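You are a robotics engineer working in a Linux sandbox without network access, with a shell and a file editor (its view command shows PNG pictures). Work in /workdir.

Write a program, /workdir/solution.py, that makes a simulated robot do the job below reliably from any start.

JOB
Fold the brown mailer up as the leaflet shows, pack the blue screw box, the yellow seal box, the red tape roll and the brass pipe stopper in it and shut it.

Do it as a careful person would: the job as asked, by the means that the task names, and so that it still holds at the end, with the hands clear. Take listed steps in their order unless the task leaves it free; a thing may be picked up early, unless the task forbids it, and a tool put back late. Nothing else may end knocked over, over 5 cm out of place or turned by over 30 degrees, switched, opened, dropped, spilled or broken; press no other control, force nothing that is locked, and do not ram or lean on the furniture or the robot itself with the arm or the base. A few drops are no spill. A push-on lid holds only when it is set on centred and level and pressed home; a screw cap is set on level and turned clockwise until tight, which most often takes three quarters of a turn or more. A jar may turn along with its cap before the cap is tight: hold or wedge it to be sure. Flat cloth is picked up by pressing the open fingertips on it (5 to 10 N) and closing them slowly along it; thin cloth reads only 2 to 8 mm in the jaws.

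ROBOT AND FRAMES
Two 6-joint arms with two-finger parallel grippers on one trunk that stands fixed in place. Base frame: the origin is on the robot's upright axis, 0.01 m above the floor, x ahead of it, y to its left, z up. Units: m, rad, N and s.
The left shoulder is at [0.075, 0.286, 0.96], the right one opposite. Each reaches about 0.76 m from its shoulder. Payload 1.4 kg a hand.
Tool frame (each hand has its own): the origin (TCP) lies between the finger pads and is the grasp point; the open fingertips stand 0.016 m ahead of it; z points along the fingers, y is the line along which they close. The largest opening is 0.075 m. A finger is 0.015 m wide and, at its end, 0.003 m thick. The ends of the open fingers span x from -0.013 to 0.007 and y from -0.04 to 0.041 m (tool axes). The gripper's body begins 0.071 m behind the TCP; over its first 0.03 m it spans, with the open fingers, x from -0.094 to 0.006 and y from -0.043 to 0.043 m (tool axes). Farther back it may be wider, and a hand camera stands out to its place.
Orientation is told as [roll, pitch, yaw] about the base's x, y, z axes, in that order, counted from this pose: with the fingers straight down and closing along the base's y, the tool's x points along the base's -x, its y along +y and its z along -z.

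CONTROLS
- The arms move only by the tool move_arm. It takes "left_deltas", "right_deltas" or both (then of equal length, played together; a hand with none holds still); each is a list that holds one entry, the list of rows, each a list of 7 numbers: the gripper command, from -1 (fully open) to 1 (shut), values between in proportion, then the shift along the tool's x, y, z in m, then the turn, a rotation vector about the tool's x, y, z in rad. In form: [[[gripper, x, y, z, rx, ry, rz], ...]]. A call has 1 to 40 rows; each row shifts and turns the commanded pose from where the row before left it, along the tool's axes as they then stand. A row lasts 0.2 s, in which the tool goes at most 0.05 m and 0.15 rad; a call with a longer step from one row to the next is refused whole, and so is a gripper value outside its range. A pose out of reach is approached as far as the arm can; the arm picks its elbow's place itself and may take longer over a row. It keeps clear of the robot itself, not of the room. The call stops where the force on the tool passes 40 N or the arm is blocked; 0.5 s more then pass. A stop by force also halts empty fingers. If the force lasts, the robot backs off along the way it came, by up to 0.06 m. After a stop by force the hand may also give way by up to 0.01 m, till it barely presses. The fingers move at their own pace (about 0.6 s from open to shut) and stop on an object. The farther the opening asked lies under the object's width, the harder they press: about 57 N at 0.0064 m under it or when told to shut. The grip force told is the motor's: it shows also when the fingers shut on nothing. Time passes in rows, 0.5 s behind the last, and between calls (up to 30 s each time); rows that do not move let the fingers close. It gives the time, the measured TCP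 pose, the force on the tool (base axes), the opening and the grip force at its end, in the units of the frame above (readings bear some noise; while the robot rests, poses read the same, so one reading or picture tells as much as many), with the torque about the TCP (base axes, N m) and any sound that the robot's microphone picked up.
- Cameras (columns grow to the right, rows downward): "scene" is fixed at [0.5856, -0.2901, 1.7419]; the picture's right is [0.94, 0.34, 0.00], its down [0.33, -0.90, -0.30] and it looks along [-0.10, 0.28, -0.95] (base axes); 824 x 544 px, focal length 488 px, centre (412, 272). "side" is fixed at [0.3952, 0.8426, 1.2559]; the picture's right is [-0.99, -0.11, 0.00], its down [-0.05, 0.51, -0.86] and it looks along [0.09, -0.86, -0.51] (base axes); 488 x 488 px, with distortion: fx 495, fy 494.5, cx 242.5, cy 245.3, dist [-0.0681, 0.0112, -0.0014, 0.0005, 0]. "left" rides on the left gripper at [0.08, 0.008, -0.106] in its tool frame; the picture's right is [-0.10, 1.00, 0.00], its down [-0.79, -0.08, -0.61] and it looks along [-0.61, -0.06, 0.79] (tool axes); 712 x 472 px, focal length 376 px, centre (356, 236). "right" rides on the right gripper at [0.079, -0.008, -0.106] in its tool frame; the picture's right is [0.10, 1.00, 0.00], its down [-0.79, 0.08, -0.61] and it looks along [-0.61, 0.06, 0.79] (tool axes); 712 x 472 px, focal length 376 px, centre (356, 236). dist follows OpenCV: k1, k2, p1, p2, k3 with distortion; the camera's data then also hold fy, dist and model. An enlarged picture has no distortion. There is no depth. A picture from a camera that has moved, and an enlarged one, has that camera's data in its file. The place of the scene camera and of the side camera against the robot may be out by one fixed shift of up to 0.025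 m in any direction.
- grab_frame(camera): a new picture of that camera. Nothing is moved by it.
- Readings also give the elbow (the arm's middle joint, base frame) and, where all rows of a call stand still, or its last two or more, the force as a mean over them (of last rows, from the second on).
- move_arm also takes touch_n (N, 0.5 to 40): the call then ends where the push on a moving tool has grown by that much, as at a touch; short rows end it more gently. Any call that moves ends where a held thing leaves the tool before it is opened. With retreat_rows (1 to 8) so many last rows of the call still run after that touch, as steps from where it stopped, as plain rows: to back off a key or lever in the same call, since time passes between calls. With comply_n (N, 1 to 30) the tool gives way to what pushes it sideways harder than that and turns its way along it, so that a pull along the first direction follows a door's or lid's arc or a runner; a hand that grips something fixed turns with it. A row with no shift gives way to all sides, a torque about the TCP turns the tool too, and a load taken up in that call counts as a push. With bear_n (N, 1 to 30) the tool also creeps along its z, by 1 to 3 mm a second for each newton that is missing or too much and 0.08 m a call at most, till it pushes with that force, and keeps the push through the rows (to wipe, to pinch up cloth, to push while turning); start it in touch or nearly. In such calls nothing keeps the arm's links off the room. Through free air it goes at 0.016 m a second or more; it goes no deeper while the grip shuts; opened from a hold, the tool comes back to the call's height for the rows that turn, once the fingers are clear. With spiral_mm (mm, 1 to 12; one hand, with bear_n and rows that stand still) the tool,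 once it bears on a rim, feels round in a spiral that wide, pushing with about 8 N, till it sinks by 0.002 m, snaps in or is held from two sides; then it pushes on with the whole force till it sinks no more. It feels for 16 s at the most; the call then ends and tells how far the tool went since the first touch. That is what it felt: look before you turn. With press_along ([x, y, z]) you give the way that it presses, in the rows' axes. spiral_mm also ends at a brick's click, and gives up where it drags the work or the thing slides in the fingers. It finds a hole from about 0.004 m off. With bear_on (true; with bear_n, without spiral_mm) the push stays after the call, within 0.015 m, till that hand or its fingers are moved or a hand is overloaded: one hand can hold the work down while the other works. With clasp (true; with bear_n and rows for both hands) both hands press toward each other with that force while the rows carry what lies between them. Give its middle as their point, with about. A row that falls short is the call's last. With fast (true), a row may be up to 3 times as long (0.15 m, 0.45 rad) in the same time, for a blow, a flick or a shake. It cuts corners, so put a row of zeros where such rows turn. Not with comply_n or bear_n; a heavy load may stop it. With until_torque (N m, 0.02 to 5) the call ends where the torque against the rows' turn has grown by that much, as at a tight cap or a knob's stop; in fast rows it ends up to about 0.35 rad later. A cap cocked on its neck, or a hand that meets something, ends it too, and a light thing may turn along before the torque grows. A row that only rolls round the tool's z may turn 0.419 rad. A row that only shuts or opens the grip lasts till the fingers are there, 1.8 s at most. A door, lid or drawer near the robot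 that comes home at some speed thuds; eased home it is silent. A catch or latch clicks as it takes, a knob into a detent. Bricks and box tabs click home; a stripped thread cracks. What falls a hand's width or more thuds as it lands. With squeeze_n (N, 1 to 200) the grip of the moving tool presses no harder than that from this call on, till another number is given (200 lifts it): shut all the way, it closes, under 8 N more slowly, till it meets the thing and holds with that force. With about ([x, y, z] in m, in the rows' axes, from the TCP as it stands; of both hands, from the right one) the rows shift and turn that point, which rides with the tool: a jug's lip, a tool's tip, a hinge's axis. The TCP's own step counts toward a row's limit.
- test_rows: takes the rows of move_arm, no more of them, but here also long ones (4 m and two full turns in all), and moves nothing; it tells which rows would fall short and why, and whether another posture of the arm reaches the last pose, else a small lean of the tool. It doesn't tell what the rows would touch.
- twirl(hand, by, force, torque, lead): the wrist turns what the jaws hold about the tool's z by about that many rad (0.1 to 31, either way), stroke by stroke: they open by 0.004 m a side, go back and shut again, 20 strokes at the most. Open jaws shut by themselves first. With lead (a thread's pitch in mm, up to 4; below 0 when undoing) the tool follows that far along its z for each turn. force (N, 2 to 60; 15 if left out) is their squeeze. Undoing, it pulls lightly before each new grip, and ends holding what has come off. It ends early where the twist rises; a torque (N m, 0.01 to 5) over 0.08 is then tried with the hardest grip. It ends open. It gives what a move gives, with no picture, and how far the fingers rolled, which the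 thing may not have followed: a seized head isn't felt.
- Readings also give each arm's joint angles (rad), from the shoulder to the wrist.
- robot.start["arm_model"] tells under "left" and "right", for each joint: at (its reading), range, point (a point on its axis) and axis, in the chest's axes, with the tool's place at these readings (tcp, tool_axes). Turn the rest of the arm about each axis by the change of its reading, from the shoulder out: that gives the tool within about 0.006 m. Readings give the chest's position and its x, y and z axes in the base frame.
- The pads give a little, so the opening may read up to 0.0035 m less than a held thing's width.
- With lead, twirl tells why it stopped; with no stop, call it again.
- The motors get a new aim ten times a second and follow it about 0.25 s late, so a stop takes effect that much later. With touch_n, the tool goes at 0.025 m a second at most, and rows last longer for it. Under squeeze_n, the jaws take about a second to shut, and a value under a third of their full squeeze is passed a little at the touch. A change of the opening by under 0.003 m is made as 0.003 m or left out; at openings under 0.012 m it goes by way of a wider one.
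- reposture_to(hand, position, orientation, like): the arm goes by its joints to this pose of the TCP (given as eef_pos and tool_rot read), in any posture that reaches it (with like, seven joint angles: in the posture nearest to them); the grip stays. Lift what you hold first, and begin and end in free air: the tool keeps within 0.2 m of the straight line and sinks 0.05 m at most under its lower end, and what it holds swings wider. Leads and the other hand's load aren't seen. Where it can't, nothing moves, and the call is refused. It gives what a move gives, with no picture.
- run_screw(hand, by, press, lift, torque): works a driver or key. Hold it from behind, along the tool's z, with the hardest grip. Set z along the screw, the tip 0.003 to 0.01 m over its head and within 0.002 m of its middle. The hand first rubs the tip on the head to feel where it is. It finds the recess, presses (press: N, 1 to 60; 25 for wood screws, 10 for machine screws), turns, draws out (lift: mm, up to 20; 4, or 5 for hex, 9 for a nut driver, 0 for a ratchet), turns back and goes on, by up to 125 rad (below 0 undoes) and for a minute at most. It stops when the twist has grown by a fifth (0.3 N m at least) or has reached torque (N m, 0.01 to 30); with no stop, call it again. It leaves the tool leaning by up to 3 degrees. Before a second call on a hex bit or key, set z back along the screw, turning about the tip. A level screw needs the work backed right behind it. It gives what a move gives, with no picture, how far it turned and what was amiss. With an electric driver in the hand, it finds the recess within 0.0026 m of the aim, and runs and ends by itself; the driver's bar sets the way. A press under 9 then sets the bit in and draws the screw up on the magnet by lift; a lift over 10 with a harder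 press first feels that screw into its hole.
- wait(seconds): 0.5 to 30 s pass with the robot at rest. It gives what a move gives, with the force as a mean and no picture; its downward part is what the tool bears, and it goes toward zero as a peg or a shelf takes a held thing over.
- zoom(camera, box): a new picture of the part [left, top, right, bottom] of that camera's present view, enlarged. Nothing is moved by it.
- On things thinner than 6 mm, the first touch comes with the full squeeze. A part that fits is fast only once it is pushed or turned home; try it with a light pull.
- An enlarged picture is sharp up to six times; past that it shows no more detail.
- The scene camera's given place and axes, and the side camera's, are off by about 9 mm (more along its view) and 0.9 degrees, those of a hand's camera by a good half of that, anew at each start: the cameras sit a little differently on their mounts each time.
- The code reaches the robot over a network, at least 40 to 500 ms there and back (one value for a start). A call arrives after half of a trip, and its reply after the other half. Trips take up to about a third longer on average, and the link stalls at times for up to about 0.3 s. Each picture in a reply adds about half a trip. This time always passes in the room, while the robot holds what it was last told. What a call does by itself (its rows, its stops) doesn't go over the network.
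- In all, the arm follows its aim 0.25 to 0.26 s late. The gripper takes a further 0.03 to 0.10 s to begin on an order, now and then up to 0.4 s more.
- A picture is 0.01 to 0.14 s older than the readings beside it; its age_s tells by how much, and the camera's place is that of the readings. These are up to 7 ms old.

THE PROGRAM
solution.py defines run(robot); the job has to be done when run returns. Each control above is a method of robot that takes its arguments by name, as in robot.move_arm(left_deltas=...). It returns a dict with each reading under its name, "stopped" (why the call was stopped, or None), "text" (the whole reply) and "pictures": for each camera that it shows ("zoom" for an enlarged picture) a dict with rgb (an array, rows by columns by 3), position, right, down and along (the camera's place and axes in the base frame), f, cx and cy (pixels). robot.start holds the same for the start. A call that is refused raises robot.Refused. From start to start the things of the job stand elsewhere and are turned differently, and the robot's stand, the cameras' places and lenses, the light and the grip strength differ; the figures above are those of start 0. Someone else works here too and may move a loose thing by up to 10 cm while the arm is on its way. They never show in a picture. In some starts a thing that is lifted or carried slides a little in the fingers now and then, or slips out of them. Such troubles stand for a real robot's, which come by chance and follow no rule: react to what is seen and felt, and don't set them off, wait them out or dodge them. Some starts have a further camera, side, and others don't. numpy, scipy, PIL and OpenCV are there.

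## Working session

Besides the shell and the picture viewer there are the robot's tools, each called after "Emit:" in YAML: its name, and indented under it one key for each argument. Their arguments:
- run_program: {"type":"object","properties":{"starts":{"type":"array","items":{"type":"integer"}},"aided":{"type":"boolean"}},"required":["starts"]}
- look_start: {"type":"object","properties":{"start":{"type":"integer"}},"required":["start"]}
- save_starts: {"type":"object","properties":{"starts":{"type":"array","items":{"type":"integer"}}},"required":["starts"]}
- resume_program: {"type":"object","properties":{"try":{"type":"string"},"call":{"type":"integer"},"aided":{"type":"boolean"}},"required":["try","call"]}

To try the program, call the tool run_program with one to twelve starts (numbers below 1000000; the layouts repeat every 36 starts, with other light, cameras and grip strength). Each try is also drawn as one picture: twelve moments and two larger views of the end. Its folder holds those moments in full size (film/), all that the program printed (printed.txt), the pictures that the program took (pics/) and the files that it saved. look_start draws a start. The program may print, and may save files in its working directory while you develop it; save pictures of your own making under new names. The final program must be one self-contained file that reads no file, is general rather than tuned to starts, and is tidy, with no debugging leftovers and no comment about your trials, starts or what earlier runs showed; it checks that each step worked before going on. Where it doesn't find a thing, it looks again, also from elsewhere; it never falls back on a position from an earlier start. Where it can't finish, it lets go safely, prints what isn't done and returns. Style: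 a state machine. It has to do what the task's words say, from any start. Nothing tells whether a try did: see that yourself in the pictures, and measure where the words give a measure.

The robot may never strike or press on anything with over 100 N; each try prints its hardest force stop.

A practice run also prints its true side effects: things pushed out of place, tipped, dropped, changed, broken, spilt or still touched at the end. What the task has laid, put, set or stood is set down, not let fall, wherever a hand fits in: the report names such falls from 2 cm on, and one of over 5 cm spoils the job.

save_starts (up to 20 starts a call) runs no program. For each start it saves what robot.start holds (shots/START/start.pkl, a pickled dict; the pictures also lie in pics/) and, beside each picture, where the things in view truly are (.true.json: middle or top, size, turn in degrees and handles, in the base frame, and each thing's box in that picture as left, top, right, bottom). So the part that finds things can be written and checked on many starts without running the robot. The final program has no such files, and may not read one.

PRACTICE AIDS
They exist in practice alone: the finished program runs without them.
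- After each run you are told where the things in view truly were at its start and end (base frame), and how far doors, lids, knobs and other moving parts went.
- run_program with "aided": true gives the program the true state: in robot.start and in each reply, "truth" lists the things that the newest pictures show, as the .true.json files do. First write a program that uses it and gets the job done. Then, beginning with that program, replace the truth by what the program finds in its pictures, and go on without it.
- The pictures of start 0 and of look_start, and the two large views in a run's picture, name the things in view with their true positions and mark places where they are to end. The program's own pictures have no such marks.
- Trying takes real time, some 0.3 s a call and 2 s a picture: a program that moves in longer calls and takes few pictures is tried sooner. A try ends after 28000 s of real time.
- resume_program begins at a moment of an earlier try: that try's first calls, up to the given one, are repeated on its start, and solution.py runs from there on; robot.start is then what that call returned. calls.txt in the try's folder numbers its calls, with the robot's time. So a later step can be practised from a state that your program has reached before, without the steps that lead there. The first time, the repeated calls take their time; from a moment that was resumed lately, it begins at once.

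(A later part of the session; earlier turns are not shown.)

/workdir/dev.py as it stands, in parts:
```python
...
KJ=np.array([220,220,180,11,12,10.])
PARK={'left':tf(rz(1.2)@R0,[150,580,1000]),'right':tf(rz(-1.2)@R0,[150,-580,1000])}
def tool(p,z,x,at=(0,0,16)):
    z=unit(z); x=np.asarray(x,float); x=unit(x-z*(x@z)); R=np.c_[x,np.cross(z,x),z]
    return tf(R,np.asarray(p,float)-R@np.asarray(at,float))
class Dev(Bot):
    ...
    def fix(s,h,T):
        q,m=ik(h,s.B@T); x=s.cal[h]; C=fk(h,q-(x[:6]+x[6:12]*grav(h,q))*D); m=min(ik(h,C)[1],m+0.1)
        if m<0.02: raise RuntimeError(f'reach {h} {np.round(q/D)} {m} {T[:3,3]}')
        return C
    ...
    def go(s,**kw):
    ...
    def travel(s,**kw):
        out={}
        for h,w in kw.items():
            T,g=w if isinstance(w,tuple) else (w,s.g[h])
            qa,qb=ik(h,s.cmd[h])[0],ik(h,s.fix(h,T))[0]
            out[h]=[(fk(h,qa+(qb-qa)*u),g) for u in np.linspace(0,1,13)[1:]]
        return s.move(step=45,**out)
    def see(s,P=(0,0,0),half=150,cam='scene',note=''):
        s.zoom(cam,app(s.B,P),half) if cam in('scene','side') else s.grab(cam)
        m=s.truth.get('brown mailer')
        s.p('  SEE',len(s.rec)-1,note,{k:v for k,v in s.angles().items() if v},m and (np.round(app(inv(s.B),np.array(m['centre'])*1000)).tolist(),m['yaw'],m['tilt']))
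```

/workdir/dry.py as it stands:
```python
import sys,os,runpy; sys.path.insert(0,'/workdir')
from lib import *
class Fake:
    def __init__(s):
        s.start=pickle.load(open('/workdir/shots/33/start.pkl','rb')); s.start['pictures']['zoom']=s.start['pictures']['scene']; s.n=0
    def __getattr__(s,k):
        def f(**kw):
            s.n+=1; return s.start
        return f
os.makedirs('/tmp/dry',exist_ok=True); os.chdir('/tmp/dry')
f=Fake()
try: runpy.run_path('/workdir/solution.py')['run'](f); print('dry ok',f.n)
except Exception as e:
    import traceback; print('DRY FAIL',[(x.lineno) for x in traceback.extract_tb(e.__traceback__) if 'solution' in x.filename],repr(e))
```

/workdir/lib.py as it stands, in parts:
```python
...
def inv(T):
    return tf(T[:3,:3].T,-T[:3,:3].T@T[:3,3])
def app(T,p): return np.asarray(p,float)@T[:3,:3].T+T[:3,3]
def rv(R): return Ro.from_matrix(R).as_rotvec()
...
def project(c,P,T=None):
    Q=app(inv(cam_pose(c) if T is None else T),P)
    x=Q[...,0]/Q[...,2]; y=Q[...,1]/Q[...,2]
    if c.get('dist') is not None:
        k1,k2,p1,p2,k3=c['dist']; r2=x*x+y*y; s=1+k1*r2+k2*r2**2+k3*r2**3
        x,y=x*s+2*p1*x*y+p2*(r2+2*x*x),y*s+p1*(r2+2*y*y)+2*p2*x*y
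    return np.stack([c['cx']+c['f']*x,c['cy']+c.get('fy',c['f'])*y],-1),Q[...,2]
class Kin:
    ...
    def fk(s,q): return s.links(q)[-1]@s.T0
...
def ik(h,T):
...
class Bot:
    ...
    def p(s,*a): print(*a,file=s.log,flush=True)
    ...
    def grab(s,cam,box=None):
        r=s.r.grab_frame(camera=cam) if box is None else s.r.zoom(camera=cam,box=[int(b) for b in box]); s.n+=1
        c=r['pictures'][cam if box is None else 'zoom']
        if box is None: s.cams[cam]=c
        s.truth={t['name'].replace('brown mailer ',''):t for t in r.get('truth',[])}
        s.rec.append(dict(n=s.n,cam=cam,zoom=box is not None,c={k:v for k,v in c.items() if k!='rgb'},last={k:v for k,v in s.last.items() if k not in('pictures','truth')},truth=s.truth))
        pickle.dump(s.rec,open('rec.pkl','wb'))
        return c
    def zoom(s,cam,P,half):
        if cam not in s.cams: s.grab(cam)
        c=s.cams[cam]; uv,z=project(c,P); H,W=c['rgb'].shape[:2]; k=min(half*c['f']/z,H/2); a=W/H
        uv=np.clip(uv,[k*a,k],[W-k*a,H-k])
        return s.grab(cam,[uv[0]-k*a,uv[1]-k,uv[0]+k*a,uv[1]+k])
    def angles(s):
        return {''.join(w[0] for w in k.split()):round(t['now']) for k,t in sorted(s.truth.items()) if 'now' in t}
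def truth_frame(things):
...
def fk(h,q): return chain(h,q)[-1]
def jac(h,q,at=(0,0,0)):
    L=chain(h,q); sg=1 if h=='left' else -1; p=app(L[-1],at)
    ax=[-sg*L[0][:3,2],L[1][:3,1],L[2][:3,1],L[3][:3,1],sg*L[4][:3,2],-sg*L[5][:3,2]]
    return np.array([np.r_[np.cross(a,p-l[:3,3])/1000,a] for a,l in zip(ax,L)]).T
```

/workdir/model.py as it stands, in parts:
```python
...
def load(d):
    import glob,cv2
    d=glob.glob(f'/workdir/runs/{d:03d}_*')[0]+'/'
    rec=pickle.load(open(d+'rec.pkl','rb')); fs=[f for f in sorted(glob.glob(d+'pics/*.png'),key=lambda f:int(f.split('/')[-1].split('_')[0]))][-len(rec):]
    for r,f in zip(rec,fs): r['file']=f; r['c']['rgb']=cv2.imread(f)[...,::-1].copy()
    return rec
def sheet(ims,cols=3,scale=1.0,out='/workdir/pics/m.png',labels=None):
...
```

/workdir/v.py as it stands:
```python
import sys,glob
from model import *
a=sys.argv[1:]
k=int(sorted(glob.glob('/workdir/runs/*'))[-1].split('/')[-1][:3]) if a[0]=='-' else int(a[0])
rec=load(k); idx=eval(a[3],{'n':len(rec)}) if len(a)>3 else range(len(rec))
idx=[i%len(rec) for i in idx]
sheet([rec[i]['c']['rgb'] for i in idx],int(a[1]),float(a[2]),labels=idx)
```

Emit:
resume_program:
  try: "006_start33"
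  call: 1
  aided: true

```text
start 33: the program ran to its end; ended at 20 s after 12 calls; force stops 0; side effects: order box front is still touched; picture: runs/024_start33/film.png
truly, at the start (base frame, m): brown mailer middle [0.355, 0.037, 0.753], turned -67.0 degrees; blue screw box middle [0.567, -0.235, 0.764], turned 122.0 degrees; brown mailer inside top [0.359, 0.039, 0.755], turned -67.0 degrees; yellow seal box middle [0.546, -0.317, 0.764], turned 122.0 degrees; red tape roll middle [0.655, -0.261, 0.764], turned 118.0 degrees; brass pipe stopper middle [0.627, -0.192, 0.766], turned 118.0 degrees; brown mailer front wall middle [0.274, 0.002, 0.753], turned to 0.0 degrees (shut 90.0, open 0.0); brown mailer left front ear middle [0.23, 0.109, 0.753], turned to -0.0 degrees (shut 90.0, open 0.0); brown mailer left outer wall middle [0.306, 0.153, 0.753], turned to -0.0 degrees (shut 90.0, open 0.0); brown mailer left wall top middle [0.292, 0.186, 0.753], turned to 0.0 degrees (shut 90.0, open 0.0); brown mailer right front ear middle [0.32, -0.103, 0.753], turned to -0.0 degrees (shut 90.0, open 0.0); brown mailer back wall middle [0.438, 0.072, 0.753], turned to -0.0 degrees (shut 90.0, open 0.0); brown mailer left inner wall middle [0.279, 0.219, 0.753], turned to 0.0 degrees (shut 90.0, open 0.0); brown mailer left back ear middle [0.391, 0.177, 0.753], turned to 0.0 degrees (shut 90.0, open 0.0); brown mailer right outer wall middle [0.405, -0.079, 0.753], turned to -0.0 degrees (shut 90.0, open 0.0); brown mailer right inner wall middle [0.432, -0.145, 0.753], turned to 0.0 degrees (shut 90.0, open 0.0)
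truly, at the end (base frame, m): brown mailer middle [0.353, 0.036, 0.753], turned -67.0 degrees; blue screw box middle [0.567, -0.235, 0.764], turned 122.0 degrees; brown mailer inside top [0.357, 0.038, 0.755], turned -67.0 degrees; yellow seal box middle [0.546, -0.317, 0.764], turned 122.0 degrees; red tape roll middle [0.655, -0.261, 0.764], turned 118.0 degrees; brass pipe stopper middle [0.627, -0.192, 0.766], turned 118.0 degrees; brown mailer front wall middle [0.272, 0.002, 0.755], turned to 2.8 degrees (shut 90.0, open 0.0); brown mailer right front ear middle [0.318, -0.104, 0.755], turned to 0.0 degrees (shut 90.0, open 0.0); brown mailer left front ear middle [0.228, 0.108, 0.755], turned to 0.0 degrees (shut 90.0, open 0.0); brown mailer right wall top middle [0.416, -0.113, 0.754], turned to -0.0 degrees (shut 90.0, open 0.0); brown mailer right inner wall middle [0.43, -0.145, 0.754], turned to -0.0 degrees (shut 90.0, open 0.0); brown mailer right outer wall middle [0.402, -0.08, 0.754], turned to 0.2 degrees (shut 90.0, open 0.0); brown mailer left outer wall middle [0.304, 0.152, 0.753], turned to 0.1 degrees (shut 90.0, open 0.0); brown mailer left wall top middle [0.29, 0.185, 0.753], turned to 0.0 degrees (shut 90.0, open 0.0); brown mailer back wall middle [0.435, 0.071, 0.753], turned to -0.0 degrees (shut 90.0, open 0.0); brown mailer left inner wall middle [0.276, 0.218, 0.754], turned to 0.0 degrees (shut 90.0, open 0.0)
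truly, parts that move: brown mailer front wall turns from 90 (shut) to 0 (open) degrees: 0 at the start, 0 to 15.8 on the way, 2.8 at the end; brown mailer left front ear turns from 90 (shut) to 0 (open) degrees: -0 at the start, -0 to -0 on the way, 0 at the end; brown mailer left outer wall turns from 90 (shut) to 0 (open) degrees: -0 at the start, -0 to 0.1 on the way, 0.1 at the end; brown mailer left wall top turns from 90 (shut) to 0 (open) degrees: 0 at the start, 0 to 0 on the way, 0 at the end; brown mailer right front ear turns from 90 (shut) to 0 (open) degrees: -0 at the start, -0 to -0 on the way, 0 at the end; brown mailer back wall turns from 90 (shut) to 0 (open) degrees: -0 at the start, -0 to -0 on the way, -0 at the end; brown mailer left inner wall turns from 90 (shut) to 0 (open) degrees: 0 at the start, 0 to 0 on the way, 0 at the end; brown mailer left back ear turns from 90 (shut) to 0 (open) degrees: 0 at the start, 0 to 0 on the way, 0 at the end
```

```bash
cd /workdir && ./lg | sed -E 's/tip \[[^]]*\]//g'; python3 v.py - 3 0.6 "[1,3,-4,-3,-2,-1][::-1]"; python3 -c "
import cv2; cv2.imwrite('pics/m.png',cv2.imread('pics/m.png')[::-1,::-1])"
```

```text
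1 l 11.9 err [ 0.4 -0.9 1.4] F [1.2, -0.6, -0.3] w 0.0749 0.1 
1 r 11.9 err [ 0.5 -1.3 0.1] F [0.2, -0.4, 0.2] w 0.0749 0.1 
2 l 13.0 err [ 1.5 -0.9 1.3] F [-1.1, -0.3, 0.7] w 0.0749 0.0  
4 l 14.5 err [ 0.5 -1.1 7.3] F [0.8, 0.2, 15.1] w 0.0749 0.0  
5 l 16.0 err [-0.3 -0.7 7.2] F [-2.2, -2.1, 14.4] w 0.0692 10.0  SEE sq 0
7 l 17.4 err [-1.8 -1.2 8. ] F [-1.7, -4.5, 15.2] w 0.0688 9.3  SEE 6 9
9 l 18.5 err [-1.9 -1.3 8.5] F [-0.3, -3.8, 16.5] w 0.0688 7.7  SEE 12 16
11 l 20.3 err [0.5 0.1 6.9] F [-0.2, -0.5, 11.5] w 0.0521 0.1  SEE 16 3
```

View /workdir/pics/m.png

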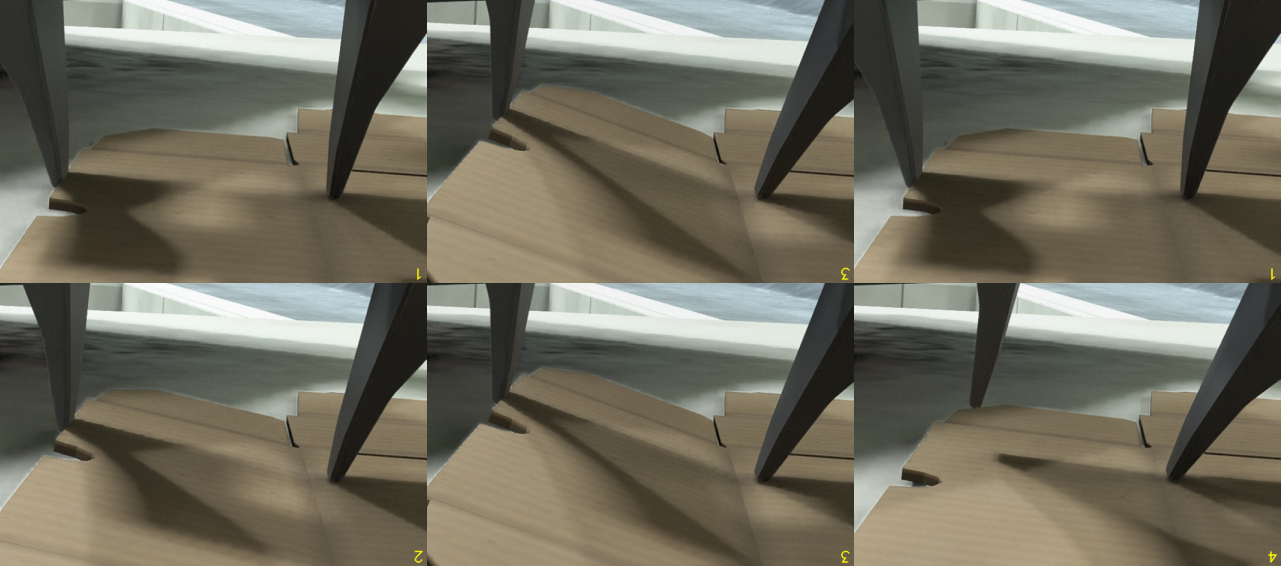

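```bash
cd /workdir && cat > solution.py <<'E'
import sys; sys.path.insert(0,'/workdir')
from dev import *
def run(robot):
    b=Dev(robot,33); h='right'
    G=lambda a,half,z=1.5:tool([84,-82,z],[np.sin(a*D),0,-np.cos(a*D)],[0,-1,0],(0,half,16))
    S=lambda n:b.see((110,-80,0),80,note=n)
    b.travel(right=(G(-2.3,34,60),-0.8)); b.go(right=G(-2.3,34,8))
    for top in (55,):
        b.go(right=G(-2.6,34,-5),step=4)
        b.go(right=[(G(-2.6,30,-5),1)]*5,squeeze_n=10)
        w=b.last['right_width']*1000
        b.go(right=[G(a,w/2-a*0.05,-5-a*0.1) for a in range(2,top+1,3)],step=4,rs=0.06); S(str(top))
        b.go(right=[(G(top,34,-8),-0.8)]*2)
        b.go(right=[G(a,34,8) for a in np.linspace(top,0,5)],step=10); S('back')
    P=lambda a,r=25,dz=0:tool([90+r*np.cos(a*D),-82,r*np.sin(a*D)+dz],[-np.cos(a*D),0.3,-np.sin(a*D)],[0,-1,0])
    O=lambda x,z,w:(tool([x,-82,z],[-.707,0.3,-.707],[0,-1,0],(0,-w/2,16)),1-2*w/75)
    b.go(right=[G(0,37.5,50),O(155,40,40),O(140,6,40),O(122,5,40)],step=10); b.grab(h); S('under')
    b.go(right=[O(118,10,25),O(112,15,10),(P(45),1),P(45),P(45),P(45)],squeeze_n=30); b.grab(h); S('pinch')
    at=45
    for top,back in ((75,40),(90,45),(110,55),(130,65),(145,75)):
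        b.go(right=[(P(a,25,-3),1) for a in np.linspace(at,top,10)],step=8); S(f'held {top}')
        b.go(right=[P(a,25,-2) for a in np.linspace(top,back,8)]+[(P(back),0.2)]*3,step=8); S('off'); b.grab(h); at=back
        b.go(right=[(P(back),1)]*4)
E
python3 dry.py
```

```text
dry ok 45
```

Emit:
resume_program:
  try: "006_start33"
  call: 1
  aided: true

```text
start 33: the program ran to its end; ended at 60 s after 34 calls; force stops 0; side effects: none; picture: runs/025_start33/film.png
truly, at the start (base frame, m): brown mailer middle [0.355, 0.037, 0.753], turned -67.0 degrees; blue screw box middle [0.567, -0.235, 0.764], turned 122.0 degrees; brown mailer inside top [0.359, 0.039, 0.755], turned -67.0 degrees; yellow seal box middle [0.546, -0.317, 0.764], turned 122.0 degrees; red tape roll middle [0.655, -0.261, 0.764], turned 118.0 degrees; brass pipe stopper middle [0.627, -0.192, 0.766], turned 118.0 degrees; brown mailer front wall middle [0.274, 0.002, 0.753], turned to 0.0 degrees (shut 90.0, open 0.0); brown mailer left front ear middle [0.23, 0.109, 0.753], turned to -0.0 degrees (shut 90.0, open 0.0); brown mailer left outer wall middle [0.306, 0.153, 0.753], turned to -0.0 degrees (shut 90.0, open 0.0); brown mailer left wall top middle [0.292, 0.186, 0.753], turned to 0.0 degrees (shut 90.0, open 0.0); brown mailer right front ear middle [0.32, -0.103, 0.753], turned to -0.0 degrees (shut 90.0, open 0.0); brown mailer back wall middle [0.438, 0.072, 0.753], turned to -0.0 degrees (shut 90.0, open 0.0); brown mailer left inner wall middle [0.279, 0.219, 0.753], turned to 0.0 degrees (shut 90.0, open 0.0); brown mailer left back ear middle [0.391, 0.177, 0.753], turned to 0.0 degrees (shut 90.0, open 0.0); brown mailer right outer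 wall middle [0.405, -0.079, 0.753], turned to -0.0 degrees (shut 90.0, open 0.0); brown mailer right inner wall middle [0.432, -0.145, 0.753], turned to 0.0 degrees (shut 90.0, open 0.0)
truly, at the end (base frame, m): brown mailer middle [0.355, 0.033, 0.753], turned -66.0 degrees; blue screw box middle [0.567, -0.235, 0.764], turned 122.0 degrees; brown mailer inside top [0.359, 0.034, 0.755], turned -66.0 degrees; yellow seal box middle [0.546, -0.317, 0.764], turned 122.0 degrees; red tape roll middle [0.655, -0.261, 0.764], turned 118.0 degrees; brass pipe stopper middle [0.627, -0.192, 0.766], turned 118.0 degrees; brown mailer right front ear middle [0.321, -0.108, 0.753], turned to 0.0 degrees (shut 90.0, open 0.0); brown mailer front wall middle [0.274, -0.003, 0.753], turned to 0.0 degrees (shut 90.0, open 0.0); brown mailer right outer wall middle [0.406, -0.083, 0.753], turned to 0.0 degrees (shut 90.0, open 0.0); brown mailer right wall top middle [0.42, -0.116, 0.753], turned to -0.0 degrees (shut 90.0, open 0.0); brown mailer right inner wall middle [0.434, -0.148, 0.753], turned to -0.0 degrees (shut 90.0, open 0.0); brown mailer right back ear middle [0.481, -0.037, 0.753], turned to 0.0 degrees (shut 90.0, open 0.0); brown mailer left front ear middle [0.228, 0.103, 0.753], turned to 0.0 degrees (shut 90.0, open 0.0); brown mailer back wall middle [0.437, 0.069, 0.753], turned to -0.0 degrees (shut 90.0, open 0.0); brown mailer left outer wall middle [0.304, 0.148, 0.753], turned to 0.0 degrees (shut 90.0, open 0.0); brown mailer left wall top middle [0.29, 0.181, 0.753], turned to 0.0 degrees (shut 90.0, open 0.0)
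truly, parts that move: brown mailer front wall turns from 90 (shut) to 0 (open) degrees: 0 at the start, 0 to 0 on the way, 0 at the end; brown mailer left front ear turns from 90 (shut) to 0 (open) degrees: -0 at the start, -0 to -0 on the way, 0 at the end; brown mailer left outer wall turns from 90 (shut) to 0 (open) degrees: -0 at the start, -0 to -0 on the way, 0 at the end; brown mailer left wall top turns from 90 (shut) to 0 (open) degrees: 0 at the start, 0 to 0 on the way, 0 at the end; brown mailer right front ear turns from 90 (shut) to 0 (open) degrees: -0 at the start, -0 to 0.2 on the way, 0 at the end; brown mailer back wall turns from 90 (shut) to 0 (open) degrees: -0 at the start, -0 to -0 on the way, -0 at the end; brown mailer left inner wall turns from 90 (shut) to 0 (open) degrees: 0 at the start, 0 to 0 on the way, 0 at the end; brown mailer left back ear turns from 90 (shut) to 0 (open) degrees: 0 at the start, 0 to 0 on the way, 0 at the end
```

```bash
cd /workdir && ./lg | sed -E 's/tip \[[^]]*\]//g'
```

```text
1 r 9.8 err [ 1. -0.3 1.2] F [1.6, 0.5, -0.6] w 0.068 0.1 
2 r 10.9 err [1.8 1. 1.2] F [-0.9, 0.3, 0.8] w 0.068 0.0  
3 r 12.3 err [1.9 0. 4.6] F [-1.0, 0.7, 9.0] w 0.068 0.0  
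4 r 13.9 err [ 1.8 -1.5 4.5] F [1.6, -1.8, 8.2] w 0.0547 6.9  
5 r 18.3 err [1.7 0.4 0.4] F [-0.1, -1.8, 1.1]   SEE 0 55 {} ([5.0, -2.0, 0.0], -66.0, 0)
7 r 19.5 err [ 4.4 -6.6 11.8] F [0.6, -1.6, 5.3] w 0.0676 0.2  
8 r 22.1 err [ 1.5 -0.5 0. ] F [0.8, 0.1, -0.8] w 0.068 0.0   SEE 1 back {} ([3.0, -2.0, 0.0], -66.0, 0)
10 r 26.5 err [ 0.7 -0.8 -0.1] F [0.2, 0.0, -0.8] w 0.0399 0.1   SEE 3 under {} ([3.0, -2.0, 0.0], -66.0, 0)
13 r 29.4 err [ 1. -0.3 0.7] F [-0.5, 0.6, 0.1]   SEE 5 pinch {} ([3.0, -2.0, 0.0], -66.0, 0)
16 r 32.4 err [ 0.8 -0.4 -0.1] F [0.3, 0.4, -1.1]   SEE 6 held 75 {} ([3.0, -2.0, 0.0], -66.0, 0)
18 r 35.4 err [ 2. -0.7 -0.2] F [-0.7, -0.1, 0.3] w 0.03 0.0   SEE 7 off {} ([3.0, -2.0, 0.0], -66.0, 0)
21 r 38.0 err [ 1.7 -0.5 0. ] F [0.7, 0.2, 0.1]  
22 r 40.6 err [ 1. -0.5 0.8] F [-0.6, -0.9, -0.1]   SEE 9 held 90 {} ([3.0, -2.0, 0.0], -66.0, 0)
24 r 43.6 err [ 1.7 -0.7 -0.4] F [0.5, 0.4, 0.9] w 0.03 0.1   SEE 10 off {} ([3.0, -2.0, 0.0], -66.0, 0)
27 r 46.3 err [ 1.2 -0.4 -0.3] F [0.8, -0.3, 0.5]  
28 r 49.0 err [ 1.4 -0.1 0.9] F [-1.6, -1.7, 0.0]   SEE 12 held 110 {} ([3.0, -2.0, 0.0], -66.0, 0)
30 r 53.4 err [ 2.2 -0.4 -0.2] F [-0.5, -0.9, -0.2] w 0.03 0.1   SEE 13 off {} ([3.0, -2.0, 0.0], -66.0, 0)
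33 r 55.9 err [ 1.8 0.1 -0.1] F [0.4, -0.4, -0.4]  
34 r 60.1 err [ 4.3 -4. 4.5] F [-1.3, -1.0, 1.0]  !! right hand out of reach, approached as far as the arm can: row 18 (row 18: the arm would meet the robot's body; short by 0.003 m and 0.07 rad)
```

```bash
cd /workdir && sed -n 18,24p runs/019_start33/calls.txt | cut -c1-100; cat > solution.py <<'E'
import sys; sys.path.insert(0,'/workdir')
from dev import *
def run(robot):
    b=Dev(robot,33); h='left'
    G=lambda a,half,z=1.5:tool([-50,-51.5,z],[0,-np.sin(a*D),-np.cos(a*D)],[-1,0,0],(0,half,16))
    b.cmd[h]=b.fix(h,G(0,37.5,-4))
    S=lambda n:b.see((0,-60,0),120,note=n)
    def V(a,d=20,dz=-3):
        w=d/np.tan(a*D)+3
        return tool([-45,-56.5-64*np.cos(a*D)+w/2-1.5,64*np.sin(a*D)-d+dz],[0.2,0,-1],[-1,0,0]),1-2*w/75
    b.go(left=[G(0,37.5,8),(V(22,dz=3)[0],-0.9)]); b.go(left=[V(a) for a in (22,24,26,29,32,36,40,45,50,56,63,70,80,90)]+[(V(90)[0],1)]*3,squeeze_n=30); S('pinch'); b.grab(h)
    P=lambda a,r=32,dz=0:tool([-45,-56.5-r*np.cos(a*D),r*np.sin(a*D)+dz],[0.35,np.cos(a*D),-np.sin(a*D)],[-1,0,0])
    b.go(left=[(P(80,36),1),(P(70,36),0),P(70,32),P(70,32)]); S('off90')
    b.go(left=[(P(70,32),1)]*5); at=70
    for top,back in ((110,70),(130,80),(145,90)):
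        b.go(left=[(P(a,32,-3),1) for a in np.linspace(at,top,10)],step=8); S(f'held {top}')
        b.go(left=[P(a,32,-2) for a in np.linspace(top,back,8)]+[(P(back,32),0.)]*3,step=8); S('off'); at=back; b.grab(h)
        b.go(left=[(P(back,32),1)]*5)
E
python3 dry.py
```

```text
18 27.1 s move_arm
19 27.2 s zoom
20 29.8 s move_arm
21 29.9 s zoom
22 32.8 s move_arm
23 40.7 s move_arm
24 43.5 s move_arm
dry ok 25
```

Emit:
resume_program:
  try: "019_start33"
  call: 21
  aided: true

```text
start 33: the program ran to its end; ended at 69 s after 25 calls; force stops 0; side effects: order box front is still touched; picture: runs/026_start33/film.png
truly, at the start (base frame, m): brown mailer middle [0.355, 0.037, 0.753], turned -67.0 degrees; blue screw box middle [0.567, -0.235, 0.764], turned 122.0 degrees; brown mailer inside top [0.359, 0.039, 0.755], turned -67.0 degrees; yellow seal box middle [0.546, -0.317, 0.764], turned 122.0 degrees; red tape roll middle [0.655, -0.261, 0.764], turned 118.0 degrees; brass pipe stopper middle [0.627, -0.192, 0.766], turned 118.0 degrees; brown mailer front wall middle [0.274, 0.002, 0.753], turned to 0.0 degrees (shut 90.0, open 0.0); brown mailer left front ear middle [0.23, 0.109, 0.753], turned to -0.0 degrees (shut 90.0, open 0.0); brown mailer left outer wall middle [0.306, 0.153, 0.753], turned to -0.0 degrees (shut 90.0, open 0.0); brown mailer left wall top middle [0.292, 0.186, 0.753], turned to 0.0 degrees (shut 90.0, open 0.0); brown mailer right front ear middle [0.32, -0.103, 0.753], turned to -0.0 degrees (shut 90.0, open 0.0); brown mailer back wall middle [0.438, 0.072, 0.753], turned to -0.0 degrees (shut 90.0, open 0.0); brown mailer left inner wall middle [0.279, 0.219, 0.753], turned to 0.0 degrees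 (shut 90.0, open 0.0); brown mailer left back ear middle [0.391, 0.177, 0.753], turned to 0.0 degrees (shut 90.0, open 0.0); brown mailer right outer wall middle [0.405, -0.079, 0.753], turned to -0.0 degrees (shut 90.0, open 0.0); brown mailer right inner wall middle [0.432, -0.145, 0.753], turned to 0.0 degrees (shut 90.0, open 0.0)
truly, at the end (base frame, m): brown mailer middle [0.367, 0.026, 0.753], turned -66.0 degrees; blue screw box middle [0.567, -0.235, 0.764], turned 122.0 degrees; brown mailer inside top [0.371, 0.028, 0.755], turned -66.0 degrees; yellow seal box middle [0.546, -0.317, 0.764], turned 122.0 degrees; red tape roll middle [0.655, -0.261, 0.764], turned 118.0 degrees; brass pipe stopper middle [0.627, -0.192, 0.766], turned 118.0 degrees; brown mailer left front ear middle [0.268, 0.108, 0.785], turned to -1.2 degrees (shut 90.0, open 0.0); brown mailer front wall middle [0.315, 0.003, 0.786], turned to 89.1 degrees (shut 90.0, open 0.0); brown mailer left outer wall middle [0.316, 0.142, 0.754], turned to 0.1 degrees (shut 90.0, open 0.0); brown mailer left wall top middle [0.302, 0.174, 0.754], turned to -0.0 degrees (shut 90.0, open 0.0); brown mailer left inner wall middle [0.287, 0.207, 0.754], turned to 0.0 degrees (shut 90.0, open 0.0); brown mailer left back ear middle [0.401, 0.167, 0.754], turned to 0.6 degrees (shut 90.0, open 0.0); brown mailer back wall middle [0.448, 0.062, 0.753], turned to 0.0 degrees (shut 90.0, open 0.0); brown mailer right front ear middle [0.361, -0.102, 0.785], turned to -1.2 degrees (shut 90.0, open 0.0); brown mailer right outer wall middle [0.418, -0.089, 0.753], turned to 0.0 degrees (shut 90.0, open 0.0); brown mailer right back ear middle [0.493, -0.044, 0.753], turned to 0.1 degrees (shut 90.0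, open 0.0)
truly, parts that move: brown mailer front wall turns from 90 (shut) to 0 (open) degrees: 0 at the start, 0 to 140.5 on the way, 89.1 at the end; brown mailer left front ear turns from 90 (shut) to 0 (open) degrees: -0 at the start, -5.2 to -0 on the way, -1.2 at the end; brown mailer left outer wall turns from 90 (shut) to 0 (open) degrees: -0 at the start, -0 to 0.5 on the way, 0.1 at the end; brown mailer left wall top turns from 90 (shut) to 0 (open) degrees: 0 at the start, 0 to 0 on the way, -0 at the end; brown mailer right front ear turns from 90 (shut) to 0 (open) degrees: -0 at the start, -5.2 to -0 on the way, -1.2 at the end; brown mailer back wall turns from 90 (shut) to 0 (open) degrees: -0 at the start, -0 to 2.1 on the way, 0 at the end; brown mailer left inner wall turns from 90 (shut) to 0 (open) degrees: 0 at the start, 0 to 0 on the way, 0 at the end; brown mailer left back ear turns from 90 (shut) to 0 (open) degrees: 0 at the start, 0 to 0.6 on the way, 0.6 at the end
```

```bash
cd /workdir && ./lg | sed -E 's/tip \[[^]]*\]//g'
```

```text
1 l 31.2 err [ 2.8 -0.4 0.8] F [1.4, -0.7, -0.6] w 0.0714 0.1  
2 l 35.7 err [ 4.9 -1.1 2.1] F [-0.7, -0.2, 1.7] w 0.0027 31.1   SEE 0 pinch {'fw': 88} ([1.0, 8.0, 1.0], -66.0, 0)
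5 l 37.8 err [ 2.4 -0.8 1.8] F [-0.1, -0.3, 0.2] w 0.038 0.0   SEE 2 off90 {'fw': 45, 'lbe': 1} ([-0.0, 22.0, 0.0], -68.0, 0)
7 l 41.0 err [14.4 1.9 9.1] F [-1.0, 0.4, 11.8] w 0.0027 30.6  
8 l 43.6 err [18.1 6.2 8.9] F [3.8, 12.3, 30.8] w 0.0027 31.0   SEE 3 held 110 {'fw': 103, 'lbe': 1} ([2.0, 29.0, 0.0], -66.0, 0)
10 l 46.6 err [ 4.3 -0.1 1.5] F [-0.4, -1.5, 0.4] w 0.0376 0.1   SEE 4 off {'fw': 52, 'lbe': 1} ([2.0, 29.0, 0.0], -66.0, 0)
13 l 50.1 err [13.7 3.8 8.1] F [-1.9, 1.6, 8.9] w 0.0027 31.2  
14 l 52.7 err [ 2. -4.2 8.8] F [2.4, -0.5, 6.9] w 0.0027 30.9   SEE 6 held 130 {'fw': 131, 'lbe': 1} ([10.0, -6.0, 0.0], -66.0, 0)
16 l 55.7 err [-0.1 0. 1.2] F [-0.6, 0.6, 0.3] w 0.0376 0.4   SEE 7 off {'fw': 70, 'lbe': 1} ([10.0, -6.0, 0.0], -66.0, 0)
19 l 58.8 err [ 3.9 -0.5 1.7] F [0.2, 0.1, 1.2] w 0.0023 30.9  
20 l 61.4 err [ 2.8 -1.8 7.3] F [-0.1, 1.2, 8.2] w 0.003 34.1   SEE 9 held 145 {'bw': 2, 'fw': 140, 'lbe': 1, 'lfe': -5, 'rfe': -5} ([15.0, 5.0, 3.0], -66.0, 2)
22 l 65.8 err [ 3.6 -1.6 1. ] F [0.2, -1.3, -1.0] w 0.0376 0.1   SEE 10 off {'fw': 75, 'lbe': 1, 'lfe': -1, 'rfe': -1} ([13.0, 4.0, 0.0], -66.0, 0)
25 l 69.0 err [ 4.2 -1.7 1.4] F [-0.9, 1.4, 0.4] w 0.0023 31.2  
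```

```bash
cd /workdir
cat > top.py <<'E'
from model import *
import cv2,sys
def top(c,z,x0=-50,x1=900,y0=-500,y1=700,s=4):
    X,Y=np.meshgrid(np.arange(x1,x0,-s),np.arange(y1,y0,-s),indexing='ij'); uv,_=project(c,np.stack([X,Y,X*0+z],-1))
    return cv2.remap(cv2.GaussianBlur(c['rgb'],(0,0),0.7),*(uv-.5).astype(np.float32).transpose(2,0,1),cv2.INTER_LINEAR)
if __name__=='__main__':
    ims=[];ks=eval(sys.argv[1])
    for k in ks:
        d=pickle.load(open(f'shots/{k}/start.pkl','rb')); im=top(d['pictures']['scene'],752)
        P=lambda x,y:(int((700-y)/4),int((900-x)/4))
        for y in(-300,300): cv2.circle(im,P(60,y),4,(255,0,0),-1)
        cv2.line(im,P(140,420),P(140,-420),(255,0,0)); ims.append(im)
    sheet(ims,6,1,labels=list(ks))
E
python3 top.py "range(36)"
```

```text
(no output)
```

View /workdir/pics/m.png

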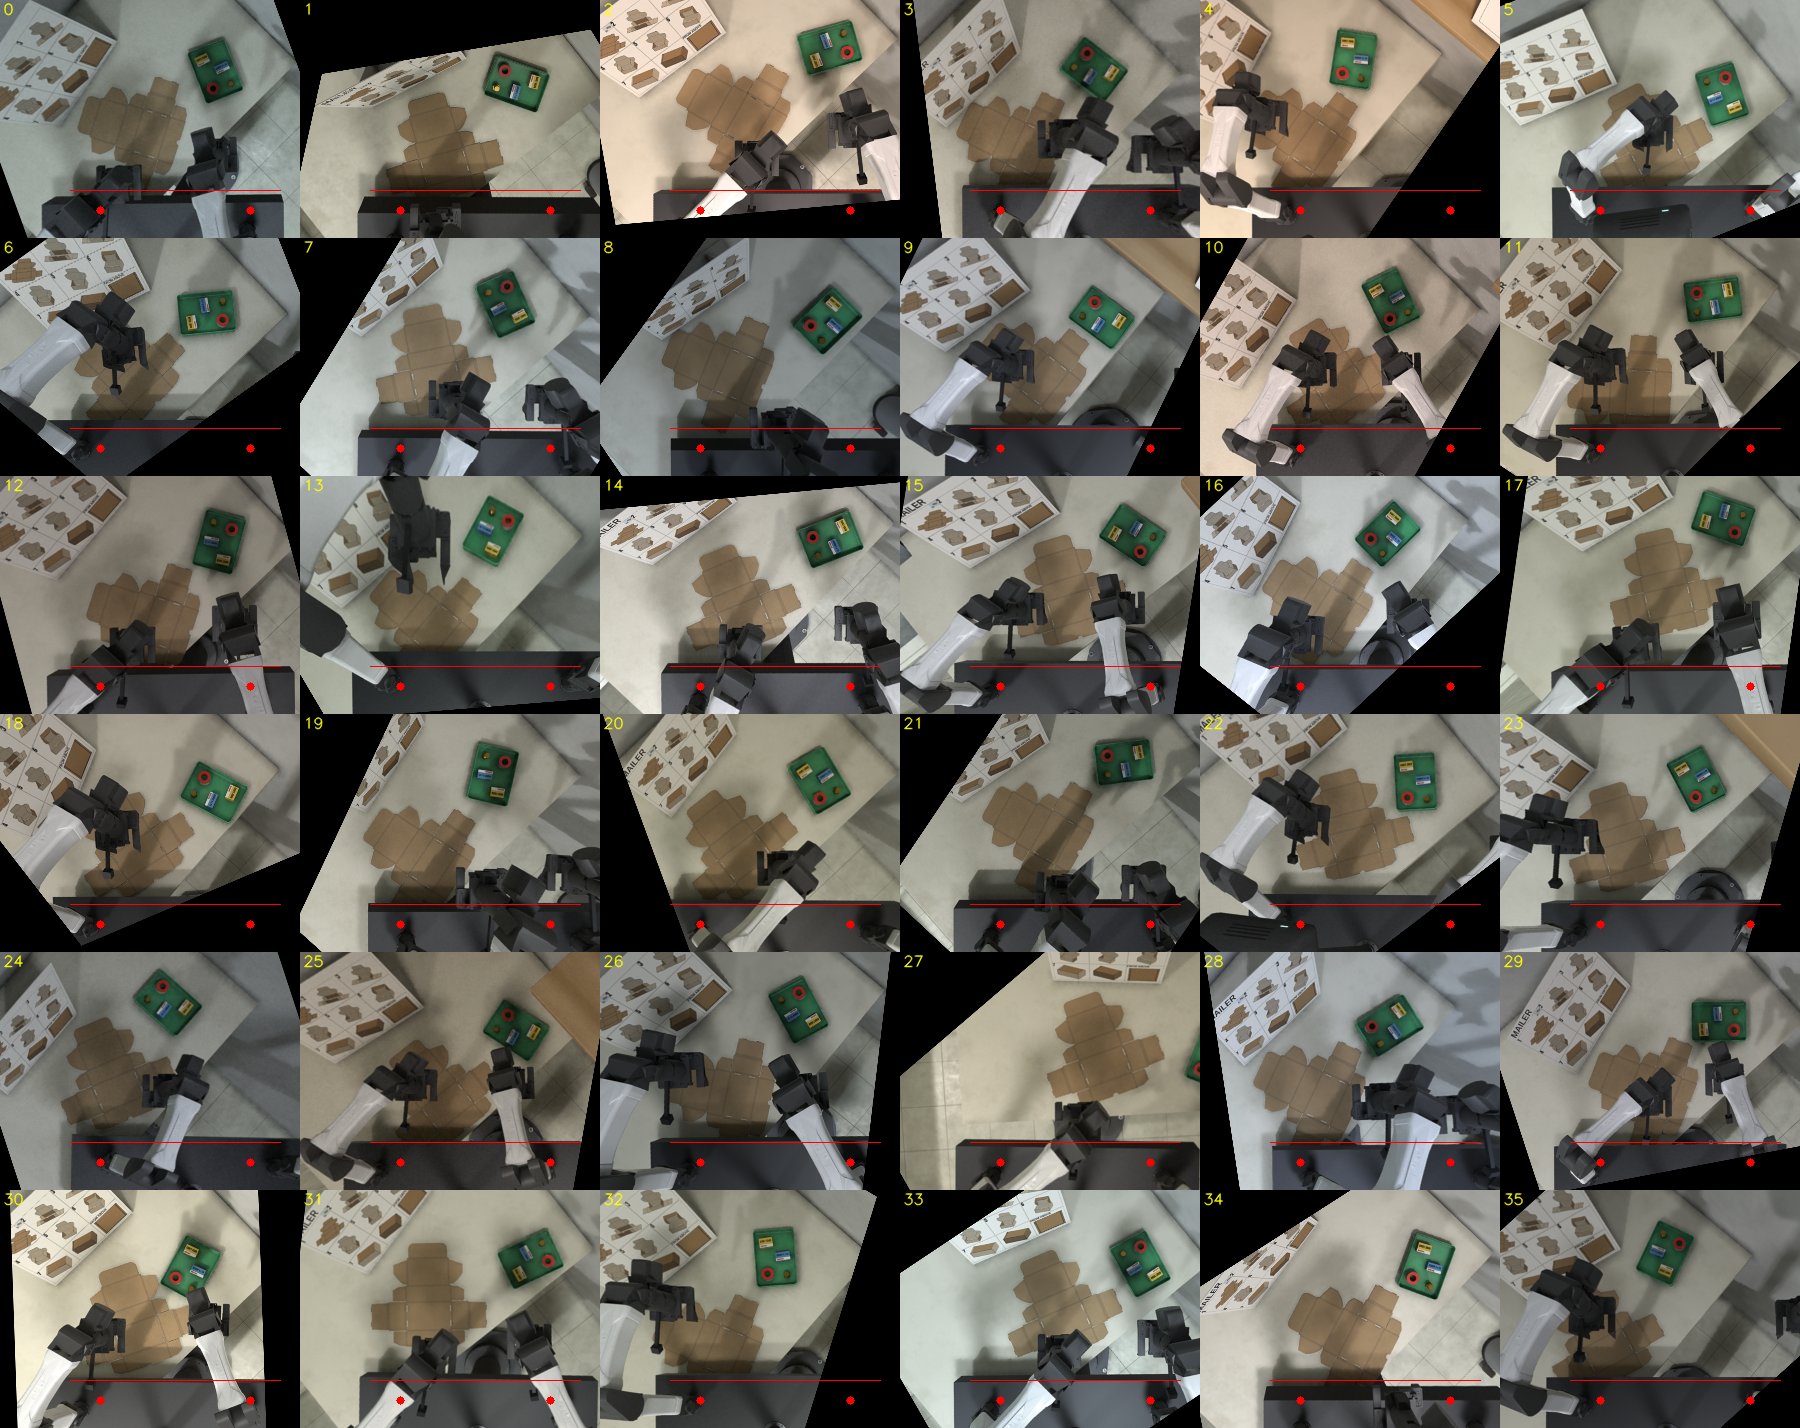

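```bash
cd /workdir
cat > prim.py <<'E'
from dev import *
FLAP={'fw':((-40,-56.5),(0,-1),64.2),'fw2':((40,-56.5),(0,-1),64.2),'tf':((0,231.3),(0,1),58)}
for s,k in(('r',1),('l',-1)):
    FLAP[s+'fe']=((90*k,-83),(k,0),52);FLAP[s+'be']=((90*k,83),(k,0),52);FLAP[s+'lw']=((82*k,187),(k,0),55.7);FLAP[s+'iw']=((165.2*k,0),(k,0),61.8)
G=lambda w:1-2*min(max(w,0),75)/75
class P(Dev):
    def locate(s,note='',P=(0,0,0),half=170):
        s.zoom('scene',app(s.B,P),half); old=s.B
        try:
            th=[dict(t,now=5) for t in s.truth.values()]; B=truth_frame(th); B[2,3]=old[2,3]
            if sum(k in s.truth for k in('front wall','back wall','left outer wall','right outer wall'))>1: s.B=B
        except KeyError: s.p('no base')
        d=inv(old)@s.B; s.ang={**getattr(s,'ang',{}),**s.angles()}
        s.p('  SEE',len(s.rec)-1,note,{k:v for k,v in s.angles().items() if abs(v)>1},np.round(d[:2,3]),round(rv(d[:3,:3])[2]/D,1))
    def wrench(s,h,T,F,at,M=(0,0,0)):
        q=ik(h,s.B@T)[0]; R=s.B[:3,:3]
        return inv(s.B)@fk(h,q+jac(h,q,at).T@np.r_[R@np.asarray(F,float),R@np.asarray(M,float)]/KJ)
    def margin(s,h,Ts): return min(ik(h,s.B@T)[1] for T in Ts)
    def lift(s,h,k,top,N=25,S=12,p=8,steps=1,gap=3,first=True):
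        o,u,L=FLAP[k]; o=np.array([*o,0.]); u=np.array([*u,0.]); Z=np.array([0,0,1.]); t=np.cross(Z,u); p=min(p,75-L-gap); w0=L+p+gap
        def pose(a,w,z,sg):
            T=tool(o-u*p+Z*z,u*np.sin(a*D)-Z*np.cos(a*D),t*sg); at=np.array([0,-np.sign(T[:3,1]@u)*w/2,16]); T[:3,3]-=T[:3,1]*at[1]; return T,at
        sg=max((1,-1),key=lambda g:s.margin(h,[pose(a,w0,0,g)[0] for a in(0,top)]))
        def F(a,w,n):
            T,at=pose(a,w,1.5,sg); return s.wrench(h,T,[0,0,-n],at)
        a0=-3/w0/D
        if first: s.travel(**{h:(pose(a0,w0,70,sg)[0],G(w0))})
        s.go(**{h:[(pose(a0,w0,6,sg)[0],G(w0))]},squeeze_n=200)
        s.go(**{h:[F(a0-1,w0,2),F(a0-1,w0,4),F(a0-1.5,w0,N)]},step=4)
        s.go(**{h:[(F(a0-1.5,L+p,N),1)]*4},squeeze_n=S)
        for A in np.array_split(np.arange(0,top+1,3),steps):
            w=s.last[h+'_width']*1000
            s.go(**{h:[F(a,w-a*a/2000*p/4,N) for a in A]},step=8,rs=0.07); s.locate(f'{k} {A[-1]}',o,90)
            if s.last[h+'_width']*1000<L-8: break
        s.go(**{h:[(F(A[-1],w0,5),G(w0))]*2+[pose(a,w0,8,sg)[0] for a in np.linspace(A[-1],0,4)]+[pose(0,w0,60,sg)[0]]},step=15,squeeze_n=200); s.locate('rest',o*0.6,130)
E
cat > solution.py <<'E'
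import sys; sys.path.insert(0,'/workdir')
from prim import *
def run(robot):
    b=P(robot,33)
    b.lift('right','rfe',48,25,12,steps=3)
    b.lift('right','rbe',48,25,7,steps=3)
    b.lift('right','riw',48,25,12,p=5,steps=3)
    b.travel(right=inv(b.B)@PARK['right'])
    b.lift('left','lbe',30,15,7,steps=3)
    b.lift('left','fw',48,30,18,steps=3)
E
python3 dry.py; cat > lg <<'E'
#!/bin/sh
cat $(ls -d /workdir/runs/* | tail -1)/log.txt | sed -E 's/ +/ /g; s/ at \[[^]]*\]//; s/ w 0.0 [0-9.]+//; s/(err \[[^]]*\]) \[[^]]*\]/\1/; s/tip \[.*\]//; s/^([0-9]+ [lr]) [0-9.]+/\1/; s/w 0\.0([0-9][0-9])([0-9]?)/w\1_\2/; s/([0-9])\.[0-9]?([], ])/\1\2/g; s/,//g; s/_/./' | cut -c1-${1:-200} | awk '/^[0-9]/{printf "\n"}{printf "%s",$0}'; echo
E
```

```text
DRY FAIL [6] RuntimeError('reach right [31. 77. 14. 89. 87.  8.] -0.02499120886377909 [114.23  83.    84.48]')
```

```bash
cd /workdir && python3 - <<'E'
s=open('prim.py').read()
s=s.replace("u*np.sin(a*D)-Z*np.cos(a*D),t*sg); at=np.array([0,-np.sign(T[:3,1]@u)*w/2,16]); T[:3,3]-=T[:3,1]*at[1]; return T,at","u*np.sin(a*D)-Z*np.cos(a*D)+t*np.tan(sg[1]*D),t*sg[0]); at=np.array([-3*np.sign(np.round(T[2,0],2)),-np.sign(T[:3,1]@u)*w/2,16]); T[:3,3]-=T[:3,:2]@at[:2]; return T,at")
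s=s.replace("sg=max((1,-1),key=lambda g:s.margin(h,[pose(a,w0,0,g)[0] for a in(0,top)]))","sg=max([(g,q) for g in(1,-1) for q in range(-30,31,5)],key=lambda g:min(.2,s.margin(h,[pose(a,w0,z,g)[0] for a,z in((0,70),(top,0))]))-abs(g[1])/500); s.p(' sg',sg)")
open('prim.py','w').write(s)
E
python3 dry.py
```

```text
dry ok 61
```

Emit:
resume_program:
  try: "006_start33"
  call: 1
  aided: true

```text
start 33: the program crashed; ended at 20 s after 7 calls; force stops 0; side effects: order box front is still touched; order box right front ear is still touched; picture: runs/027_start33/film.png
truly, at the start (base frame, m): brown mailer middle [0.355, 0.037, 0.753], turned -67.0 degrees; blue screw box middle [0.567, -0.235, 0.764], turned 122.0 degrees; brown mailer inside top [0.359, 0.039, 0.755], turned -67.0 degrees; yellow seal box middle [0.546, -0.317, 0.764], turned 122.0 degrees; red tape roll middle [0.655, -0.261, 0.764], turned 118.0 degrees; brass pipe stopper middle [0.627, -0.192, 0.766], turned 118.0 degrees; brown mailer front wall middle [0.274, 0.002, 0.753], turned to 0.0 degrees (shut 90.0, open 0.0); brown mailer left front ear middle [0.23, 0.109, 0.753], turned to -0.0 degrees (shut 90.0, open 0.0); brown mailer left outer wall middle [0.306, 0.153, 0.753], turned to -0.0 degrees (shut 90.0, open 0.0); brown mailer left wall top middle [0.292, 0.186, 0.753], turned to 0.0 degrees (shut 90.0, open 0.0); brown mailer right front ear middle [0.32, -0.103, 0.753], turned to -0.0 degrees (shut 90.0, open 0.0); brown mailer back wall middle [0.438, 0.072, 0.753], turned to -0.0 degrees (shut 90.0, open 0.0); brown mailer left inner wall middle [0.279, 0.219, 0.753], turned to 0.0 degrees (shut 90.0, open 0.0); brown mailer left back ear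 middle [0.391, 0.177, 0.753], turned to 0.0 degrees (shut 90.0, open 0.0); brown mailer right outer wall middle [0.405, -0.079, 0.753], turned to -0.0 degrees (shut 90.0, open 0.0); brown mailer right inner wall middle [0.432, -0.145, 0.753], turned to 0.0 degrees (shut 90.0, open 0.0)
truly, at the end (base frame, m): brown mailer middle [0.356, 0.034, 0.753], turned -67.0 degrees; blue screw box middle [0.567, -0.235, 0.764], turned 122.0 degrees; brown mailer inside top [0.36, 0.036, 0.755], turned -67.0 degrees; yellow seal box middle [0.546, -0.317, 0.764], turned 122.0 degrees; red tape roll middle [0.655, -0.261, 0.764], turned 118.0 degrees; brass pipe stopper middle [0.627, -0.192, 0.766], turned 118.0 degrees; brown mailer right front ear middle [0.319, -0.101, 0.769], turned to 39.8 degrees (shut 90.0, open 0.0); brown mailer right outer wall middle [0.406, -0.081, 0.753], turned to 0.0 degrees (shut 90.0, open 0.0); brown mailer front wall middle [0.274, -0.001, 0.753], turned to -0.0 degrees (shut 90.0, open 0.0); brown mailer right wall top middle [0.42, -0.114, 0.753], turned to -0.0 degrees (shut 90.0, open 0.0); brown mailer right inner wall middle [0.434, -0.147, 0.753], turned to -0.0 degrees (shut 90.0, open 0.0); brown mailer right back ear middle [0.482, -0.037, 0.753], turned to 0.0 degrees (shut 90.0, open 0.0); brown mailer back wall middle [0.438, 0.069, 0.753], turned to -0.0 degrees (shut 90.0, open 0.0); brown mailer left front ear middle [0.23, 0.105, 0.753], turned to 0.0 degrees (shut 90.0, open 0.0); brown mailer left outer wall middle [0.306, 0.15, 0.753], turned to -0.0 degrees (shut 90.0, open 0.0); brown mailer right lid wing middle [0.56, 0.007, 0.753], turned to 0.0 degrees (shut 90.0, open 0.0)
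truly, parts that move: brown mailer front wall turns from 90 (shut) to 0 (open) degrees: 0 at the start, 0 to 0 on the way, -0 at the end; brown mailer left front ear turns from 90 (shut) to 0 (open) degrees: -0 at the start, -0 to -0 on the way, 0 at the end; brown mailer left outer wall turns from 90 (shut) to 0 (open) degrees: -0 at the start, -0 to -0 on the way, -0 at the end; brown mailer left wall top turns from 90 (shut) to 0 (open) degrees: 0 at the start, 0 to 0 on the way, 0 at the end; brown mailer right front ear turns from 90 (shut) to 0 (open) degrees: -0 at the start, -0 to 39.8 on the way, 39.8 at the end; brown mailer back wall turns from 90 (shut) to 0 (open) degrees: -0 at the start, -0 to -0 on the way, -0 at the end; brown mailer left inner wall turns from 90 (shut) to 0 (open) degrees: 0 at the start, 0 to 0 on the way, 0 at the end; brown mailer left back ear turns from 90 (shut) to 0 (open) degrees: 0 at the start, 0 to 0 on the way, 0 at the end
off track
```

```bash
cd /workdir && ./lg
```

```text
 sg (-1 0)
1 r err [2 0 1] F [1 0 -0] w63.1 0 
2 r err [1 0 0] F [-1 0 0] w63.1 0  
3 r err [-11 8 13] F [-1 7 30] w61.9 0  
4 r err [-10 6 13] F [1 1 31] w57.8 11  
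5 r err [ -8 -15 17] F [2 -0 32] w56.6 14   SEE 0 rfe 15 {'rfe': 20} [ 3 -1] 0.4
7 r err [ -7 -38 32] F [1 1 32] w54. 7 
```

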